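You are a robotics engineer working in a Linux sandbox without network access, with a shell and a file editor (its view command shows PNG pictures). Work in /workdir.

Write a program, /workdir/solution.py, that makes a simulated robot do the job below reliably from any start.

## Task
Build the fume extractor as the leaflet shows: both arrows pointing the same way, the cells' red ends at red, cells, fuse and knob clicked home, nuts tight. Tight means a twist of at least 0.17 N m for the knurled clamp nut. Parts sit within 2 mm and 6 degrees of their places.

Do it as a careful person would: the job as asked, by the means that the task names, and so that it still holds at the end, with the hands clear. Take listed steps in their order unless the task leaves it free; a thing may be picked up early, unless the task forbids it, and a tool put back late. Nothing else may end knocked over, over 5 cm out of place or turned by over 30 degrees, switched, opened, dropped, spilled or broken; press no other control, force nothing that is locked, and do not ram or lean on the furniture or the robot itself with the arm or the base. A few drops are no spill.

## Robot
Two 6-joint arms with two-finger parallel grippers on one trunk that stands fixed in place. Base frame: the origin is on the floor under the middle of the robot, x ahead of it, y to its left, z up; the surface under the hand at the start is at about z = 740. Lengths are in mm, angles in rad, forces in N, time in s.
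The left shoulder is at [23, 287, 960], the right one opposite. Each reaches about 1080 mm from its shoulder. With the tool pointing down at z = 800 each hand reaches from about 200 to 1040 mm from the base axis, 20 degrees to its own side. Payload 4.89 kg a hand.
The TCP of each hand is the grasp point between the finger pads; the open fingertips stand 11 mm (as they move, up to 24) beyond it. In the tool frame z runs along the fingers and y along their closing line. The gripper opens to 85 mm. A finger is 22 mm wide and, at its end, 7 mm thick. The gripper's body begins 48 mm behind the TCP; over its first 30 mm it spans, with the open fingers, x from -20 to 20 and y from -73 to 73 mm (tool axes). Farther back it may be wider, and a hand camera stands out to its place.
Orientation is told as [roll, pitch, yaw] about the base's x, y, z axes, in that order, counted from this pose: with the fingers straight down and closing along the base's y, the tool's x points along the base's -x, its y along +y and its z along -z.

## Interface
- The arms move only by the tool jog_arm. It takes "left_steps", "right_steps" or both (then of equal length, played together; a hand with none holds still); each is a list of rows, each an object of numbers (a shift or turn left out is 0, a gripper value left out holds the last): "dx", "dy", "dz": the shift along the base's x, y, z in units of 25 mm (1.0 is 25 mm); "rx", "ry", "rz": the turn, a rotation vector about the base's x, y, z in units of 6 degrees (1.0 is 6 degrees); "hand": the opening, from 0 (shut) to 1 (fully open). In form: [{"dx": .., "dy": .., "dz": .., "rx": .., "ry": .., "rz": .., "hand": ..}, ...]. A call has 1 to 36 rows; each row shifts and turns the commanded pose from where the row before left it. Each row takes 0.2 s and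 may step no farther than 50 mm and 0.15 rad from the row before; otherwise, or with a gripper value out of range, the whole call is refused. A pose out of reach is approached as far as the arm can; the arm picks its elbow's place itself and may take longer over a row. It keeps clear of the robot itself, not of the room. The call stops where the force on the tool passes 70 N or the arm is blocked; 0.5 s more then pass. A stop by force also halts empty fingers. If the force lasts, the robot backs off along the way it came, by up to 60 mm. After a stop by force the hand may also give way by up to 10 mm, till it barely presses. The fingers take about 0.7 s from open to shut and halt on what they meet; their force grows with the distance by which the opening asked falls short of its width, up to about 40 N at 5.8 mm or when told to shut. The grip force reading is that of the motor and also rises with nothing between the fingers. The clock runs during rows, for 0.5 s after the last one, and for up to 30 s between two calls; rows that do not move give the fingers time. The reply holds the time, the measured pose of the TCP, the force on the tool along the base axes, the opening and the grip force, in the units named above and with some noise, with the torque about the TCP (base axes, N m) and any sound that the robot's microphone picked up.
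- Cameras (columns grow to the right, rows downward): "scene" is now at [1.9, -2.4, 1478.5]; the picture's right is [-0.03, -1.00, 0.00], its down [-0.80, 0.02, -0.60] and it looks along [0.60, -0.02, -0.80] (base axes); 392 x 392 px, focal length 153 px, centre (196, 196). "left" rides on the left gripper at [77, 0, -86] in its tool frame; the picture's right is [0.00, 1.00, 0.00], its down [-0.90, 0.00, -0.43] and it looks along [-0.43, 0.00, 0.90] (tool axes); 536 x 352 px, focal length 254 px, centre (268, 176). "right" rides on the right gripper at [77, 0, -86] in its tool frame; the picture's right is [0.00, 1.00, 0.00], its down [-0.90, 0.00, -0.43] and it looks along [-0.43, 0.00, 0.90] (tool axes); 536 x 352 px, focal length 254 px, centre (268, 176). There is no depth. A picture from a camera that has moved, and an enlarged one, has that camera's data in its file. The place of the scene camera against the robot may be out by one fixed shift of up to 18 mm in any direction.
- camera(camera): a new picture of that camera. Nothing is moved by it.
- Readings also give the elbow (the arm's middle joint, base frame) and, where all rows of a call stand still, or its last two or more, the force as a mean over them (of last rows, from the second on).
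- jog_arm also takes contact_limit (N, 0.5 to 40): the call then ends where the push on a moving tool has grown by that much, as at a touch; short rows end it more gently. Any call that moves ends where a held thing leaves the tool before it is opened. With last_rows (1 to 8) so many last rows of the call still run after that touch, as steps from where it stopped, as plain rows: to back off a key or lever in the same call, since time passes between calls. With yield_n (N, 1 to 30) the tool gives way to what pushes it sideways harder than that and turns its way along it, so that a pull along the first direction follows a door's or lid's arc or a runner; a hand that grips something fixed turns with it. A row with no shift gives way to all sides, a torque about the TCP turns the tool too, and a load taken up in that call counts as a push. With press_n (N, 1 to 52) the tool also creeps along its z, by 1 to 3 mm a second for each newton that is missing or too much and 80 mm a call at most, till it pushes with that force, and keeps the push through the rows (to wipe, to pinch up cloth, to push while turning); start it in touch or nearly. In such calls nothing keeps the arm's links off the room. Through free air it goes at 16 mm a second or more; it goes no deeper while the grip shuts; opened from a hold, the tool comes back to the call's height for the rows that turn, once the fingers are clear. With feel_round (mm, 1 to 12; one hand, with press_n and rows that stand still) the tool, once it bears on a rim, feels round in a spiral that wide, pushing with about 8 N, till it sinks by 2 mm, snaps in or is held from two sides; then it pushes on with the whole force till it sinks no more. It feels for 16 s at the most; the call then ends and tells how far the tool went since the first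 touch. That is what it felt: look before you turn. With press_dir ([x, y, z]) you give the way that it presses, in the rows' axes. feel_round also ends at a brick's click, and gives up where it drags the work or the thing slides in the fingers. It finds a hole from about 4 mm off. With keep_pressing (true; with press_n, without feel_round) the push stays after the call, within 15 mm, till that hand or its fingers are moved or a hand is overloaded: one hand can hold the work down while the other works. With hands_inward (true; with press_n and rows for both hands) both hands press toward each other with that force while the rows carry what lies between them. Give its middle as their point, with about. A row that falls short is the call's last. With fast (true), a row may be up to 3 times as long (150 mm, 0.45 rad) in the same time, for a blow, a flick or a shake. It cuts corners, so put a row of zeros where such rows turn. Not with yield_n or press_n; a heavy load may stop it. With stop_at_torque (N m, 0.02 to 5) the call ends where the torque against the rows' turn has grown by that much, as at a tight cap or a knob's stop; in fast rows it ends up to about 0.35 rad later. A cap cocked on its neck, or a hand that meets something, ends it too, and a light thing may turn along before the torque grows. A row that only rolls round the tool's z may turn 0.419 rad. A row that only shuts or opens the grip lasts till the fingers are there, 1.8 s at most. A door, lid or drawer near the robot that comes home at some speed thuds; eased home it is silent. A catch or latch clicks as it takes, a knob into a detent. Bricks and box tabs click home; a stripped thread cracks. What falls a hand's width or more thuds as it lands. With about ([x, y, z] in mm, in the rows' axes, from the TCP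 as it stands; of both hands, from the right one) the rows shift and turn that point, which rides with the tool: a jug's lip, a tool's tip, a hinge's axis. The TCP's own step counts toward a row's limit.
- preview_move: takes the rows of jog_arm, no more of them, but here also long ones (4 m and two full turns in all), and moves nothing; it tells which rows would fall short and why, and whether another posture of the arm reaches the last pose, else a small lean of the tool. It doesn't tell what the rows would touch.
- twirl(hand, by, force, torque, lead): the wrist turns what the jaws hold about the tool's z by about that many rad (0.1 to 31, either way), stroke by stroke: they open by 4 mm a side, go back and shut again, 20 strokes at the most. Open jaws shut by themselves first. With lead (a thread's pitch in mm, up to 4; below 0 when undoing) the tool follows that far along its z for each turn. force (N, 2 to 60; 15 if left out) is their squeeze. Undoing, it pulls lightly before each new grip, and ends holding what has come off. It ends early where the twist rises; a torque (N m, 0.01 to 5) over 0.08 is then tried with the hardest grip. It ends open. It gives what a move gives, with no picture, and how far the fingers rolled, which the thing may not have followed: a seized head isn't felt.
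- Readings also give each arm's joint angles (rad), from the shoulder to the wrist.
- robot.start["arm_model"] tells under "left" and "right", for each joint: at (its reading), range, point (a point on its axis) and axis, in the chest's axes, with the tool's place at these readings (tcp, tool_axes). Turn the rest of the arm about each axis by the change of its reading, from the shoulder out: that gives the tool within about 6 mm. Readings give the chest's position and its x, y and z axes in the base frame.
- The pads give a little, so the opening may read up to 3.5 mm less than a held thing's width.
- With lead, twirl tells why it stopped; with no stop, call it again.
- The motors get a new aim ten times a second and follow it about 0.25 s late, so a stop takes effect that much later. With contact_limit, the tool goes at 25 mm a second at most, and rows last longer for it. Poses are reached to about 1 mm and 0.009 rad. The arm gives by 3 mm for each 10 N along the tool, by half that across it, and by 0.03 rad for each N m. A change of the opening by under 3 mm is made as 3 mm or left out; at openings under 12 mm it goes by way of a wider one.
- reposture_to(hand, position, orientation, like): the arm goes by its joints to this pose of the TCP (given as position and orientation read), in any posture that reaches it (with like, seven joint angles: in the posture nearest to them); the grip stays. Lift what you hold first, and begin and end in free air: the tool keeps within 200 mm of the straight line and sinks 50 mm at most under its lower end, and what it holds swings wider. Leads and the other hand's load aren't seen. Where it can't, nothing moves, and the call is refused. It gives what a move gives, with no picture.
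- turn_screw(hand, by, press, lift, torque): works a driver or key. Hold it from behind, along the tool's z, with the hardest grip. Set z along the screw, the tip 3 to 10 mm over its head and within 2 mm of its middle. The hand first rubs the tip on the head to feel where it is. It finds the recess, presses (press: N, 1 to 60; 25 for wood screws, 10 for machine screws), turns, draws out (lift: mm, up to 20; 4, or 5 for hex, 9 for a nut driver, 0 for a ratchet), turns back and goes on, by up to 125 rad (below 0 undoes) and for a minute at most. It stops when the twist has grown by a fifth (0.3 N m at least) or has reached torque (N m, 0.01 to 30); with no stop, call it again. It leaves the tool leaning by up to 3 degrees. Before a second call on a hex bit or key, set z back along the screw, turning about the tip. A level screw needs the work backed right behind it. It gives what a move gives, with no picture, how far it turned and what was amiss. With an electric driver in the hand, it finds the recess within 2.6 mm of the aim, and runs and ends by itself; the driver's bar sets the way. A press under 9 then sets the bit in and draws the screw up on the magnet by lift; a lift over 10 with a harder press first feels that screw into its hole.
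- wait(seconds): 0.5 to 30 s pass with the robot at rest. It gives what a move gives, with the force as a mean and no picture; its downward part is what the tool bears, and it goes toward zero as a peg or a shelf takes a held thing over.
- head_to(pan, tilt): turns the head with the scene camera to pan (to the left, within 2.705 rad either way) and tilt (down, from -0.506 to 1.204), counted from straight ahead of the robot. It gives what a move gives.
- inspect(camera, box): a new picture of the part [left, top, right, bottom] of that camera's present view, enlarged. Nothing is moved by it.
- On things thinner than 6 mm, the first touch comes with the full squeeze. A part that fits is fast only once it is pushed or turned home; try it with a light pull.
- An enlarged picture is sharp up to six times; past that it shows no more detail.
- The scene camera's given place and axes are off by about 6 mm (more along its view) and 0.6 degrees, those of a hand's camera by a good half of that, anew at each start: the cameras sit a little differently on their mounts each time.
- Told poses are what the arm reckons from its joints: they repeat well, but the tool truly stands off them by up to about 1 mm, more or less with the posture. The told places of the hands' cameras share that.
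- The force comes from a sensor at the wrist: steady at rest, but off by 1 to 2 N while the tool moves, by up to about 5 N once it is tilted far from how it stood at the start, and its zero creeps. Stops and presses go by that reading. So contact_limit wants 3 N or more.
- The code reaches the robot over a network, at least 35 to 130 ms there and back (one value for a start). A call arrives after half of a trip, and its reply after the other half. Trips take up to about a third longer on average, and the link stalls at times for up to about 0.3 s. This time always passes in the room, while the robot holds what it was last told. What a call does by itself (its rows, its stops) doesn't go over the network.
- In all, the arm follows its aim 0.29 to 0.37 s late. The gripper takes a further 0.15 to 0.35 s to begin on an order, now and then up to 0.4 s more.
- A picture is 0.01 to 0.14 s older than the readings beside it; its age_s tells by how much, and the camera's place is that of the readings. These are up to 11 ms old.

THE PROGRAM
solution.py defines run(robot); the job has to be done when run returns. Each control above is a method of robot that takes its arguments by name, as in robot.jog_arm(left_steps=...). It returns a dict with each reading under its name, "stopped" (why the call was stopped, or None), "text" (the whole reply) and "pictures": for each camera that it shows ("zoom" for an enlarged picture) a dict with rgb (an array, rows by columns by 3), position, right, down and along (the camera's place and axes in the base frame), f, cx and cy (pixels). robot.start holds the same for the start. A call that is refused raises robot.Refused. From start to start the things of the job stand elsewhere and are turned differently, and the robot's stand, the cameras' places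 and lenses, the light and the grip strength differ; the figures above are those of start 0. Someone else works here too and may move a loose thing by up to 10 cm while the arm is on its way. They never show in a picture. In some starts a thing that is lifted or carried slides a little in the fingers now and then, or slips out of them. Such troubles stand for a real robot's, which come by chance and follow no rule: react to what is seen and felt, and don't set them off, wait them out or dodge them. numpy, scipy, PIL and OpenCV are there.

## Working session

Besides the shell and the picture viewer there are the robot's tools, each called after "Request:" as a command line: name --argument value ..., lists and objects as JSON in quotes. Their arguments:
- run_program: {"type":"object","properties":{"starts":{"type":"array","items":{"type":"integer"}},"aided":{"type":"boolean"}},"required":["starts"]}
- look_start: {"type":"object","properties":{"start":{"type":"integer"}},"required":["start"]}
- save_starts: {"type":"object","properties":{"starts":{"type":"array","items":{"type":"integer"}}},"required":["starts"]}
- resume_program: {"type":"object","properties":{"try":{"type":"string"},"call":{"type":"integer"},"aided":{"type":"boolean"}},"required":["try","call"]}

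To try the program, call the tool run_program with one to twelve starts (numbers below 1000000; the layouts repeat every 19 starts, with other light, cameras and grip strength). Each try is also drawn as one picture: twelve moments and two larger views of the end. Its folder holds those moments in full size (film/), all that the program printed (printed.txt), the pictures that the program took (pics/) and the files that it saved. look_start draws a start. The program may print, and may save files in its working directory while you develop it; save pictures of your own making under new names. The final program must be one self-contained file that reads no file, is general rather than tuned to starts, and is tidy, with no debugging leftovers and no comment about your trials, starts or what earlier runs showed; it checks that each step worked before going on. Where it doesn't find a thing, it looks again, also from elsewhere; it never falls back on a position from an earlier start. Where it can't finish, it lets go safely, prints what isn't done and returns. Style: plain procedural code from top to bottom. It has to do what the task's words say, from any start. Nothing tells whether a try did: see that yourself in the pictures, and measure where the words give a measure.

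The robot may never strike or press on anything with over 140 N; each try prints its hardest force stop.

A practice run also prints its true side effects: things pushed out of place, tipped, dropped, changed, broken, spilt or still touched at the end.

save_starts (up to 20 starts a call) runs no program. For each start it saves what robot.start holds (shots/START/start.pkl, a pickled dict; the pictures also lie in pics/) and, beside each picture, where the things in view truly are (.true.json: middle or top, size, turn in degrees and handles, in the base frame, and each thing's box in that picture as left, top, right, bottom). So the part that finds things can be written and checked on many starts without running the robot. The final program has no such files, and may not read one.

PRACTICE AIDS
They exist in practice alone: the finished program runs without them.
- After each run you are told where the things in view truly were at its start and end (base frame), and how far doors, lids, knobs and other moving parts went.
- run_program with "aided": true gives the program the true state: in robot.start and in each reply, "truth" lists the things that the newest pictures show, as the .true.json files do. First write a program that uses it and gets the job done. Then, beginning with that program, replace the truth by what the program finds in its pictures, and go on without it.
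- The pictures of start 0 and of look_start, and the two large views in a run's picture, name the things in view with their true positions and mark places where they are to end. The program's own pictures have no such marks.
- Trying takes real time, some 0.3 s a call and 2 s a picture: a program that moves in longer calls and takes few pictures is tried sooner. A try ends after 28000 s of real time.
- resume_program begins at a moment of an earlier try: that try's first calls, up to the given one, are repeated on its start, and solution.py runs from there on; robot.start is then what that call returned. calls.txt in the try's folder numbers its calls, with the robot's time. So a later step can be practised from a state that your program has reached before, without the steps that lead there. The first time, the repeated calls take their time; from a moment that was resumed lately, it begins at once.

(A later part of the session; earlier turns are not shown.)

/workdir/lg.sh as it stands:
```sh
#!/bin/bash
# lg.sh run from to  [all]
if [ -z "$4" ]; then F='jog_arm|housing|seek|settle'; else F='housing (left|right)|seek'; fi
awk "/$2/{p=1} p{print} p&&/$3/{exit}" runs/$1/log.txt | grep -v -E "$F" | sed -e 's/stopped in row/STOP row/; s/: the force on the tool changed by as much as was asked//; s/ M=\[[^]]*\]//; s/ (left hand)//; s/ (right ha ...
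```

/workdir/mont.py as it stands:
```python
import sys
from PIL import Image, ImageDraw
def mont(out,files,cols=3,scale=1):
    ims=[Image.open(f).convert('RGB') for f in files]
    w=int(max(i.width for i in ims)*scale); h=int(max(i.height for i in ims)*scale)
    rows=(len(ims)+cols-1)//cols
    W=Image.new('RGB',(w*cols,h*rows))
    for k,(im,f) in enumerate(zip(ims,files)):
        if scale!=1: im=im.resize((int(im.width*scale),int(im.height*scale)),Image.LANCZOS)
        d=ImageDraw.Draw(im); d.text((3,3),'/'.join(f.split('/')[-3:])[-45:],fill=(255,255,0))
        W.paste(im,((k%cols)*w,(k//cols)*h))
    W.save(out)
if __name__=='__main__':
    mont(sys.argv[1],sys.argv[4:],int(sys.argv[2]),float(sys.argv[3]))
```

```bash
cd /workdir && W=230 ./lg.sh 024_start65 '======= near nut' 'survey nut' all | grep -v inspect | head -120
```

```text
[ 795.5 c527] ======= near nut
[ 795.5 c527] >> study nut
[ 802.6 c528]    jog_arm 14  r p=[-223.1 -165.3   73.8] o=[ -0.3 -15.    0.3] F=[-0.2, 1.3, -0.9] w=23.9 g=0.2 
[ 806.4 c530]    jog_arm 14  r p=[-215.7 -158.6   74.5] o=[  0.1 -15.  -90.2] F=[0.3, -0.5, -0.1] w=23.9 g=0.1 
[ 806.4 c531] settle nut w 0.93 sup 0.94 col 0.99 n 332 moved [-0.38  0.48 -0.76 -0.12 -0.02  0.15] o177_nut.jpg
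[ 806.4 c531] recognise nut 2 w 0.93 sup 0.94 col 0.99 n 332 at [-216.51 -164.43   -1.88] up [ 0. -0.  1.] 0.5s o178_r_nut.jpg
[ 806.4 c531] recognise nut 2 w 0.93 sup 0.94 col 0.99 n 332 at [-216.51 -164.43   -1.88] up [ 0. -0.  1.] 2.0s o179_r_nut.jpg
[ 806.4 c531] << study True
[ 806.4 c531] plan nut 0.3s cost 6.4 left hold 0/10 take 2.0 short 0 wide 35
[ 806.4 c531] >> take nut
[ 814.8 c532]    jog_arm 25  r p=[-163. -400.  403.] o=[  0.  -34.8  67.9] F=[-1.5, 0.5, -0.5] w=85.3 g=0.2 
[ 819.5 c533]    jog_arm 15  l p=[-215.5 -163.3   75.2] o=[  0.1   0.2 -36.1] F=[0.4, -0.6, 0.8] w=35.6 g=0.1 
[ 823.1 c534]    jog_arm 10 {'cl': 10} l p=[-216.9 -165.4   39.3] o=[  0.1   0.2 -36.1] F=[-0.4, -0.7, 0.5] w=35.6 g=0.1 
[ 823.1 c535] settle nut w 0.97 sup 0.98 col 0.97 n 159 moved [-0.83  0.41  0.14 -0.04 -0.02 -0.14] o180_nut.jpg
[ 824.3 c536]    jog_arm 1  l p=[-217.8 -165.2   32.9] o=[ -0.3  -0.1 -36.6] F=[0.3, -1.2, 0.4] w=35.6 g=0.0 
[ 826.4 c537]    jog_arm 7 {'cl': 6} l p=[-216.8 -165.4   19.3] o=[  0.1  -0.4 -36.1] F=[0.0, -1.0, 1.3] w=35.6 g=0.0 
[ 828.3 c538]    jog_arm 1  l p=[-216.8 -165.4   19.3] o=[  0.1  -0.4 -36.1] F=[-0.2, -1.2, 0.7] w=22.8 g=33.6 
[ 829.9 c539]    jog_arm 4  l p=[-216.8 -165.4   41.4] o=[  0.1  -0.4 -36.1] F=[0.7, -0.6, 0.9] w=22.8 g=34.1 
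[ 829.9 c539] << take True
[ 829.9 c539] >> put_in nut
[ 831.0 c540]    jog_arm 1  l p=[-216.8 -165.    71. ] o=[  0.1  -0.4 -36.1] F=[0.6, -0.4, 0.6] w=22.8 g=34.3 
[ 833.3 c541]    jog_arm 8  l p=[ -6.7 -58.7 120.8] o=[  0.2  -0.2 -29.7] F=[0.4, -0.3, 0.3] w=22.8 g=33.3 
[ 833.3 c544] settle nut w 0.90 sup 0.90 col 1.00 n 106 moved [-0.05  0.05  0.05 -0.3  -0.03 -0.01] o181_nut.jpg
[ 833.3 c544] settle nut w 0.91 sup 0.91 col 1.00 n 106 moved [-0.03  0.17  0.21 -0.32 -0.21 -0.13] o182_nut.jpg
[ 833.3 c544] hold True change in tool [ 0.21 -0.07 -0.05 -0.03 -0.3   0.01]
[ 833.3 c544] >> line_up 
[ 835.3 c545]    jog_arm 1  l p=[ -6.4 -58.6 111.4] o=[  0.2  -0.2 -30.2] F=[0.3, -0.5, 0.9] w=22.8 g=33.4 
[ 837.0 c546]    jog_arm 5  l p=[ -6.6 -58.7 107.2] o=[  0.2  -0.2 -29.7] F=[0.3, -1.2, 0.8] w=22.8 g=34.2 
[ 837.0 c549] settle nut w 0.85 sup 0.85 col 1.00 n 106 moved [ 0.01  0.    0.06 -0.14 -0.02 -0.01] o183_nut.jpg
[ 837.0 c549] settle nut w 0.86 sup 0.86 col 1.00 n 107 moved [ 0.05  0.09  0.18 -0.12 -0.21 -0.14] o184_nut.jpg
[ 837.0 c549] hold True change in tool [ 0.07 -0.   -0.06 -0.02 -0.14  0.01]
[ 837.0 c549] << line_up True
[ 837.0 c549] >> sink 
[ 840.0 c550]    jog_arm 9 {'cl': 4} l p=[ -6.7 -58.5 103.3] o=[  0.   -0.2 -29.7] F=[-0.4, -0.9, 1.6] w=22.8 g=33.8 STOP row 8
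[ 840.0 c550] << sink 4.130891394961978
[ 840.0 c550] >> screw_down 
[ 904.5 c551]    twirl 0 {'by': 24, 'torque': 0.24, 'lead': 0.8} l p=[ -7.8 -57.8 100.4] o=[  -0.1    0.2 -179.5] F=[0.1, -0.4, 0.8] w=34.4 g=0.1 fingers rolled: 18.326 | strokes: 7
[ 904.5 c551] TWIRL {'stopped': None, 'time': 904.5, 'fingers rolled': 18.326, 'strokes': 7}
[ 966.6 c552]    twirl 0 {'by': 24, 'torque': 0.24, 'lead': 0.8} l p=[ -8.2 -57.6  99.3] o=[   0.3   -0.6 -179.1] F=[-0.1, -1.8, 0.5] w=34.4 g=0.0 fingers rolled: 15.708 | strokes: 6
[ 966.6 c552] TWIRL {'stopped': None, 'time': 966.6, 'fingers rolled': 15.708, 'strokes': 6}
[ 990.6 c553]    twirl 0 {'by': 24, 'torque': 0.24, 'lead': 0.8} l p=[ -7.9 -58.3  99.2] o=[  -0.4   -0.7 -100.5] F=[-0.4, -0.6, 0.4] w=34.4 g=0.0 fingers rolled: 1.414 | strokes: 3 | stopped: the twist at the wrist rose to the to
[ 990.6 c553] TWIRL {'stopped': 'the twist at the wrist rose to the torque asked for', 'time': 990.6, 'fingers rolled': 1.414, 'strokes': 3}
[ 990.6 c553] << screw_down True
[ 991.5 c554]    jog_arm 1  l p=[ -7.9 -58.3  99.2] o=[  -0.4   -0.7 -100.5] F=[0.0, -0.6, 0.7] w=34.4 g=0.0 
[ 992.6 c555]    jog_arm 2  l p=[ -7.7 -58.1 113.4] o=[  -0.4   -0.7 -100.5] F=[0.2, -0.8, 0.9] w=34.4 g=0.1 
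[ 992.6 c555] << put_in True
[ 992.6 c555] >> study nut
[ 994.0 c556]    jog_arm 1  l p=[ -7.8 -57.9 128.3] o=[  -0.4   -0.7 -100.5] F=[0.3, -0.2, 0.3] w=34.4 g=0.0 
[ 997.7 c557]    jog_arm 15  l p=[-14.1 -57.9 152.7] o=[  0.2 -15.   -0.1] F=[0.4, -0.8, 1.5] w=34.4 g=0.1 
[1001.5 c559]    jog_arm 14  l p=[ -6.9 -50.1 154.6] o=[ -0.4 -14.9 -89.9] F=[-1.0, -0.7, 0.8] w=34.4 g=0.1 
[1001.5 c560] settle nut w 0.90 sup 0.90 col 1.00 n 332 moved [ 0.2  -0.03 -0.19 -0.19 -0.08 11.42] o185_nut.jpg
[1001.5 c560] recognise nut 2 w 0.90 sup 0.90 col 1.00 n 332 at [ -8.16 -58.19  78.39] up [ 0.   -0.01  1.  ] 0.4s o186_r_nut.jpg
[1001.5 c560] recognise nut 2 w 0.90 sup 0.90 col 1.00 n 332 at [ -8.16 -58.19  78.39] up [0.01 0.   1.  ] 1.6s o187_r_nut.jpg
[1001.5 c560] << study True
[1001.5 c561] ======= done near nut True [ 0.2  -0.21  0.22]
[1001.5 c561] ======= far nut
[1001.5 c561] >> study nut
[1007.8 c562]    jog_arm 14  l p=[-159.5  399.1  399.9] o=[  0.1 -35.1 -68.3] F=[-0.5, 1.2, 0.6] w=85.3 g=0.0 
[1011.0 c563]    jog_arm 12  r p=[-129.6 -264.4   74. ] o=[  0.2 -15.   -0.1] F=[-1.3, 0.4, -0.5] w=85.3 g=0.0 
[1014.8 c565]    jog_arm 14  r p=[-121.2 -257.    73.4] o=[ -0.3 -15.1 -89.9] F=[-0.7, 0.3, -0.8] w=85.3 g=0.1 
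[1014.8 c566] settle nut w 0.92 sup 0.93 col 0.99 n 318 moved [-0.4  -0.04 -0.53  0.12 -0.16 -0.67] o188_nut.jpg
[1014.8 c566] recognise nut 2 w 0.92 sup 0.93 col 0.99 n 318 at [-123.7  -264.47   -2.17] up [0. 0. 1.] 0.4s o189_r_nut.jpg
[1014.8 c566] recognise nut 2 w 0.92 sup 0.93 col 0.99 n 318 at [-123.7  -264.47   -2.17] up [0. 0. 1.] 1.7s o190_r_nut.jpg
[1014.8 c566] << study True
[1014.8 c566] plan nut 0.1s cost 4.2 right hold 0/10 take 2.0 short 0 wide 35
[1014.8 c566] >> take nut
[1020.5 c567]    jog_arm 12  r p=[-122.5 -264.3   75.6] o=[0.  0.1 1.1] F=[-0.5, -0.3, -0.9] w=35.6 g=0.0 
[1023.2 c568]    jog_arm 10 {'cl': 10} r p=[-122.3 -264.5   39.4] o=[0.  0.1 1. ] F=[-0.2, -0.3, 0.0] w=35.6 g=0.0 
[1023.2 c569] settle nut w 0.90 sup 0.92 col 0.95 n 159 moved [-0.11  0.26  0.08 -0.02  0.01  0.1 ] o191_nut.jpg
[1024.3 c570]    jog_arm 1  r p=[-122.9 -264.8   32.5] o=[0.  0.2 1. ] F=[-1.0, -0.2, -0.5] w=35.6 g=0.1 
[1026.4 c571]    jog_arm 7 {'cl': 6} r p=[-122.6 -264.5   19.7] o=[ 0.  -0.3  1. ] F=[-0.4, 0.2, 0.2] w=35.6 g=0.0 
[1027.7 c572]    jog_arm 1  r p=[-122.6 -264.5   19.6] o=[ 0.  -0.3  1. ] F=[-0.5, -0.2, 0.3] w=23.2 g=34.0 
[1029.2 c573]    jog_arm 4  r p=[-122.4 -264.7   41. ] o=[ 0.  -0.3  1. ] F=[-0.5, -0.5, -0.5] w=23.2 g=33.6 
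[1029.2 c573] << take True
[1029.2 c573] >> put_in nut
[1031.0 c574]    jog_arm 4  r p=[-122.3 -264.3  145.9] o=[ 0.  -0.3  1. ] F=[-0.6, -0.2, -0.7] w=23.2 g=33.7 
[1034.4 c575]    jog_arm 9  r p=[ 72.1  57.6 144.9] o=[ 0.3 -0.4 29.5] F=[-0.6, -0.4, -0.7] w=23.2 g=33.8 
[1036.6 c576]    jog_arm 3  r p=[ 71.6  58.5 120.9] o=[ 0.  -0.7 30.4] F=[-0.7, 0.9, 0.3] w=23.2 g=33.1 
[1036.6 c579] settle nut w 0.97 sup 0.97 col 1.00 n 109 moved [ 0.   -0.04  0.12 -0.25  0.02  0.01] o192_nut.jpg
[1036.6 c579] settle nut w 0.97 sup 0.97 col 1.00 n 107 moved [-0.02  1.68  1.27  3.39  0.13  0.11] o193_nut.jpg
[1036.6 c579] hold True change in tool [ 0.09  0.01 -0.12  0.02 -0.25 -0.01]
[1036.6 c579] >> line_up 
[1038.7 c580]    jog_arm 2  r p=[ 71.3  57.9 111.4] o=[-0.2  0.  30. ] F=[-0.9, 0.4, 0.2] w=23.2 g=34.1 
[1040.2 c581]    jog_arm 4  r p=[ 72.7  57.1 107.4] o=[ 0.  -0.1 30.3] F=[1.8, -2.1, 0.0] w=22.4 g=34.1 
[1040.2 c584] settle nut w 0.82 sup 0.82 col 1.00 n 131 moved [-0.02  0.57 -0.09 -0.07 -0.    0.01] o194_nut.jpg
[1040.2 c584] settle nut w 0.83 sup 0.83 col 1.00 n 128 moved [-0.04  0.82  1.35  0.1   0.02  0.14] o195_nut.jpg
[1040.2 c584] hold True change in tool [ 0.61 -0.02  0.08 -0.   -0.07 -0.01]
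[1042.1 c585]    jog_arm 1  r p=[ 71.9  57.6 108.4] o=[-0.2  0.  30.3] F=[0.7, -3.4, -7.7] w=22.0 g=33.8 
[1043.6 c586]    jog_arm 4  r p=[ 71.8  58.1 108.9] o=[-0.4  0.2 30.3] F=[-0.6, -5.6, -4.9] w=22.4 g=33.8 
[1043.6 c589] settle nut w 0.79 sup 0.79 col 1.00 n 131 moved [ 0.    0.03 -0.06 -0.17  0.    0.01] o196_nut.jpg
[1043.6 c589] settle nut w 0.80 sup 0.80 col 1.00 n 123 moved [ 0.03  1.37  0.89  2.51 -0.01  0.11] o197_nut.jpg
[1043.6 c589] hold True change in tool [ 0.11  0.    0.05  0.   -0.17 -0.01]
[1045.4 c590]    jog_arm 1  r p=[ 74.   56.4 112.7] o=[-0.4  0.  30.2] F=[3.4, -9.1, -1.5] w=22.4 g=33.9 
[1047.2 c591]    jog_arm 5  r p=[ 74.   57.3 113.1] o=[-0.4 -0.1 30.4] F=[7.1, -10.7, 5.5] w=22.4 g=33.6 
[1047.2 c594] settle nut w 0.84 sup 0.84 col 1.00 n 138 moved [ 0.02 -0.04 -0.    0.14  0.01  0.01] o198_nut.jpg
[1047.2 c594] settle nut w 0.85 sup 0.85 col 1.00 n 136 moved [ 0.02 -0.01 -0.02  0.33  0.08  0.15] o199_nut.jpg
[1047.2 c594] hold True change in tool [-0.11  0.03  0.01  0.01  0.14 -0.01]
[1048.9 c595]    jog_arm 1  r p=[ 74.1  57.6 112.7] o=[ 0.1 -0.3 30.3] F=[12.2, -11.3, 7.0] w=22.4 g=33.4 
[1050.6 c596]    jog_arm 5  r p=[ 74.4  58.1 111. ] o=[-0.2 -0.4 30.5] F=[16.9, -11.7, 13.3] w=22.4 g=33.7 
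[1050.6 c599] settle nut w 0.71 sup 0.71 col 1.00 n 133 moved [ 0.01 -0.22  0.14  0.24  0.01  0.01] o200_nut.jpg
[1050.6 c599] settle nut w 0.81 sup 0.81 col 1.00 n 107 moved [0.03 1.27 1.36 0.05 0.04 0.05] o201_nut.jpg
[1050.6 c599] hold True change in tool [-1.16  0.05  1.04  0.04  0.05 -0.05]
[1050.6 c599] << line_up True
[1050.6 c599] >> sink 
[1052.9 c600]    jog_arm 12 {'cl': 4} r p=[ 74.5  57.4 111.9] o=[-0.1 -0.4 30.5] F=[-1.9, -3.5, 0.9] w=22.0 g=33.7 STOP row 4
[1052.9 c600] << sink 11.080482938591999
[1053.9 c601]    jog_arm 1  r p=[ 74.5  57.  111.8] o=[-0.2 -0.4 30.5] F=[-1.6, -3.0, -1.0] w=22.0 g=33.4 
[1053.9 c601] >> line_up 
[1054.8 c602]    jog_arm 1  r p=[ 73.6  56.6 112.9] o=[-0.3 -0.5 30.4] F=[6.1, -4.4, -2.2] w=22.0 g=34.4 
[1056.5 c603]    jog_arm 5  r p=[ 73.5  56.7 112.8] o=[-0.6 -0.4 30.3] F=[10.8, -6.8, 3.8] w=22.0 g=32.8 
[1056.5 c606] settle nut w 0.83 sup 0.83 col 1.00 n 107 moved [-0.02  0.08  0.07 -0.23  0.    0.  ] o202_nut.jpg
[1056.5 c606] settle nut w 0.84 sup 0.84 col 1.00 n 130 moved [-0.13  0.71  1.08  0.59  0.09  0.15] o203_nut.jpg
[1056.5 c606] hold True change in tool [ 0.2  -0.02 -0.07  0.   -0.23 -0.  ]
[1058.3 c607]    jog_arm 1  r p=[ 73.6  57.1 112.6] o=[-0.5 -0.2 30.2] F=[15.6, -7.9, 3.2] w=22.0 g=34.2 
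[1060.1 c608]    jog_arm 5  r p=[ 71.8  58.  112.6] o=[ 0.3  0.  30.6] F=[18.1, -8.3, 9.8] w=22.0 g=33.5 
[1060.1 c611] settle nut w 0.82 sup 0.82 col 1.00 n 107 moved [-0.   -0.03  0.14 -0.32  0.    0.  ] o204_nut.jpg
[1060.1 c611] settle nut w 0.88 sup 0.88 col 1.00 n 107 moved [-0.04  0.55  0.99 -0.4   0.09  0.11] o205_nut.jpg
[1060.1 c611] hold True change in tool [ 0.77  0.01 -0.99  0.09 -0.4  -0.11]
[1062.1 c612]    jog_arm 1  r p=[ 70.6  58.8 108.8] o=[ 0.4  0.8 30.4] F=[15.2, -6.6, 4.8] w=22.0 g=33.9 
[1063.6 c613]    jog_arm 4  r p=[ 70.9  58.4 108.2] o=[ 0.4  1.1 30.3] F=[11.4, -6.4, 6.6] w=22.0 g=33.8 
```

View /workdir/runs/024_start65/film.png

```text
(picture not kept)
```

```bash
cd /workdir && W=250 ./lg.sh 024_start65 'c613\]' 'survey nut' all | grep -v -E "inspect|settle" | head -50; cd runs/024_start65; python3 ../../mont.py /tmp/m.jpg 2 0.6 o181_nut.jpg o183_nut.jpg o192_nut.jpg o194_nut.jpg o196_nut.jpg o198_nut.jpg; grep -n "housing" log.txt | tail -42 | head -30
```

```text
[1063.6 c613]    jog_arm 4  r p=[ 70.9  58.4 108.2] o=[ 0.4  1.1 30.3] F=[11.4, -6.4, 6.6] w=22.0 g=33.8 
[1063.6 c616] hold True change in tool [ 0.12 -0.01 -0.1   0.   -0.32 -0.01]
[1065.6 c617]    jog_arm 1  r p=[ 71.2  58.3 108.3] o=[ 0.2  1.  30.6] F=[11.0, -5.0, 0.8] w=22.0 g=34.1 
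[1067.1 c618]    jog_arm 4  r p=[ 71.1  58.5 108.3] o=[ 0.2  1.1 30.6] F=[8.2, -5.7, 2.9] w=22.0 g=33.6 
[1067.1 c621] hold True change in tool [ 0.07 -0.01 -0.07  0.   -0.18 -0.01]
[1067.1 c621] << line_up True
[1067.1 c621] >> sink 
[1069.6 c622]    jog_arm 10 {'cl': 4} r p=[ 71.3  58.  108.1] o=[ 0.3  1.1 30.7] F=[0.3, -1.4, -0.8] w=22.0 g=33.8 STOP row 5
[1069.6 c622] << sink 8.596710495094428
[1070.5 c623]    jog_arm 1  r p=[ 71.2  57.8 109.8] o=[ 0.1  1.  30.6] F=[-2.6, -1.7, -6.3] w=22.0 g=33.4 
[1070.5 c623] >> line_up 
[1071.5 c624]    jog_arm 1  r p=[ 71.4  58.  110.4] o=[ 0.   1.2 30.7] F=[-2.8, -2.8, -8.2] w=22.0 g=33.8 
[1073.1 c625]    jog_arm 4  r p=[ 71.8  58.  109.9] o=[ 0.1  1.3 30.2] F=[-2.0, -3.6, -1.6] w=22.4 g=34.0 
[1073.1 c628] hold True change in tool [ 0.24  0.   -0.03  0.   -0.38 -0.01]
[1075.0 c629]    jog_arm 1  r p=[ 71.8  57.9 109.7] o=[ 0.1  1.3 30.6] F=[-3.4, -5.9, -4.0] w=22.0 g=33.7 
[1076.5 c630]    jog_arm 4  r p=[ 72.4  58.5 109.2] o=[ 0.   1.8 30.6] F=[-5.8, -4.9, -1.9] w=22.0 g=34.1 
[1076.5 c633] hold True change in tool [ 0.18 -0.01 -0.07  0.   -0.19 -0.01]
[1078.4 c634]    jog_arm 1  r p=[ 72.8  57.6 107.5] o=[-0.1  1.6 30.6] F=[-3.5, -5.0, -10.0] w=22.0 g=33.8 
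[1079.9 c635]    jog_arm 4  r p=[ 72.8  58.2 108.1] o=[ 0.3  1.5 30.6] F=[-3.9, -6.7, -9.0] w=22.0 g=33.5 
[1079.9 c638] hold True change in tool [ 0.21  0.02  0.01  0.01 -0.26 -0.01]
[1079.9 c638] << line_up True
[1079.9 c638] >> sink 
[1082.2 c639]    jog_arm 10 {'cl': 4} r p=[ 72.4  58.5 107.6] o=[ 0.2  1.6 30.6] F=[-1.4, -3.5, -1.4] w=22.0 g=33.7 STOP row 4
[1082.2 c639] << sink 8.129767779782867
[1083.1 c640]    jog_arm 1  r p=[ 72.6  58.6 107.6] o=[ 0.2  1.7 30.6] F=[-4.3, -7.6, -8.3] w=22.0 g=33.9 
[1083.1 c640] << put_in False
[1083.1 c640] >> put_down nut
[1084.0 c641]    jog_arm 1  r p=[ 72.6  58.7 107.6] o=[ 0.2  1.7 30.6] F=[-3.6, -7.4, -8.8] w=22.0 g=33.6 
[1085.3 c642]    jog_arm 1  r p=[ 73.3  60.8 123.6] o=[ 0.7  1.2 30.6] F=[-0.6, 0.7, -4.7] w=22.0 g=33.0 
[1087.0 c643]    jog_arm 7  r p=[-107.    53.8  123.7] o=[ 0.3  1.5 30.1] F=[-1.0, 0.6, 0.0] w=0.0 g=27.2 STOP row 5: the held thing left the tool
[1088.6 c644]    jog_arm 3  r p=[-223.6   49.3  100.7] o=[ 0.3  1.5 30.1] F=[-0.7, -0.2, 0.2] w=0.0 g=27.3 
[1092.7 c645]    jog_arm 17 {'cl': 8} r p=[-223.    49.8   27.8] o=[ 0.4  1.7 30.1] F=[-0.9, 0.3, 0.7] w=0.0 g=27.3 
[1096.3 c646]    jog_arm 14 {'cl': 3} r p=[-222.9   50.    15.5] o=[ 0.4  1.7 30.1] F=[-0.2, 0.5, 0.7] w=0.0 g=27.0 STOP row 14
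[1097.8 c647]    jog_arm 1  r p=[-222.9   50.    15.5] o=[ 0.4  1.7 30.1] F=[-0.8, -0.2, 0.7] w=34.0 g=0.1 
[1099.1 c648]    jog_arm 3  r p=[-222.9   49.4   29.7] o=[ 0.4  1.7 30.1] F=[-1.2, 0.4, -0.9] w=34.0 g=0.1 
[1099.1 c648] << put_down None
[1099.1 c648] >> study nut
[1100.4 c649]    jog_arm 1  r p=[-222.9   49.5   59.6] o=[ 0.4  1.6 30.1] F=[-0.4, 0.4, -0.4] w=34.0 g=0.1 
[1102.5 c650]    jog_arm 7  r p=[-231.1   49.4   75.5] o=[ -0.1 -15.1   0.2] F=[0.0, 0.0, -1.5] w=34.0 g=0.1 
[1106.4 c652]    jog_arm 14  r p=[-223.2   55.9   75.3] o=[ -0.1 -14.8 -90.3] F=[-0.6, 0.3, -0.1] w=34.0 g=0.0 
[1106.4 c653] recognise nut 2 w 0.00 sup 0.00 col 0.00 n 318 at [-236.6    62.77    3.37] up [-0.09 -0.12  0.99] 0.4s o217_r_nut.jpg
[1106.4 c653] recognise nut 2 w 0.00 sup 0.00 col 0.00 n 225 at [-233.99   57.57   23.28] up [0.   0.17 0.99] 1.6s o218_r_nut.jpg
[1106.4 c653] recognise nut 2 w 0.00 sup 0.00 col 0.00 n 205 at [-214.05   61.44    8.91] up [-0.27 -0.02  0.96] 5.2s o219_r_nut.jpg
[1106.4 c653] << study False
[1106.4 c653] >> survey nut
779:[ 778.4 c515] housing right 0.64 [ 0.07  0.07 -0.01 -0.    0.   -0.03]
780:[ 778.4 c517] housing left 0.63 [-0.77  0.47 -0.2  -0.08 -0.02 -0.24]
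800:[ 795.5 c527] housing right 0.67 [ 0.38  0.11 -0.05 -0.    0.01 -0.05]
824:[ 833.3 c542] housing left 0.71 [-0.07 -0.06 -0.01  0.   -0.   -0.03]
825:[ 833.3 c544] housing right 0.67 [-0.21  0.87  0.52 -0.12  0.21  0.13]
832:[ 837.0 c547] housing left 0.69 [-0.09 -0.09 -0.01  0.   -0.   -0.01]
833:[ 837.0 c549] housing right 0.67 [-0.27  0.85  0.56 -0.12  0.19  0.12]
860:[1001.5 c561] housing left 0.71 [ 0.06 -0.1   0.01  0.    0.    0.03]
885:[1036.6 c577] housing right 0.47 [ 0.01  0.01  0.   -0.    0.   -0.01]
886:[1036.6 c577] housing right 0.7 [-0.7   1.7  -4.   -0.    0.    0.07]
887:[1036.6 c579] housing left 0.63 [ 0.38 -1.31  3.68 -0.13  0.01 -0.44]
894:[1040.2 c582] housing right 0.55 [-0.   -0.01 -0.    0.   -0.    0.  ]
895:[1040.2 c582] housing right 0.46 [-3.42  3.5   0.01 -0.    0.    0.13]
896:[1040.2 c584] housing left 0.63 [-0.01 -0.93  3.71 -0.13 -0.   -0.18]
902:[1043.6 c587] housing right 0.34 [-0.  0.  0.  0.  0.  0.]
903:[1043.6 c587] housing right 0.65 [-2.09  1.54 -4.   -0.    0.    0.21]
904:[1043.6 c589] housing left 0.6 [ 2.07 -2.48  9.15 -0.36 -0.55 -0.39]
910:[1047.2 c592] housing right 0.58 [ 0.  0.  0. -0.  0. -0.]
911:[1047.2 c594] housing left 0.57 [ 1.9  -2.36 10.47 -1.29 -0.34 -0.37]
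917:[1050.6 c597] housing right 0.48 [ 0.01  0.   -0.   -0.    0.   -0.  ]
918:[1050.6 c597] housing right 0.56 [-3.29  2.05 -3.99  0.    0.    0.1 ]
919:[1050.6 c599] housing left 0.59 [ 1.75 -2.14 10.23 -1.67  0.04 -0.31]
931:[1056.5 c604] housing right 0.58 [-0.  0.  0. -0.  0. -0.]
932:[1056.5 c606] housing left 0.6 [ 1.71 -2.19  9.5  -0.71 -0.45 -0.36]
938:[1060.1 c609] housing right 0.28 [ 0.  0. -0. -0.  0. -0.]
939:[1060.1 c609] housing right 0.54 [-1.2   0.43  3.   -0.    0.    0.23]
940:[1060.1 c611] housing left 0.59 [ 0.95 -1.45  5.84 -0.44 -0.41 -0.22]
946:[1063.6 c614] housing right 0.26 [-0.  0.  0.  0.  0.  0.]
947:[1063.6 c614] housing right 0.29 [-3.07  5.21 -0.99 -0.   -0.    0.5 ]
948:[1063.6 c616] housing left 0.57 [-1.22 -0.44  5.05 -0.32 -0.11  0.07]
```

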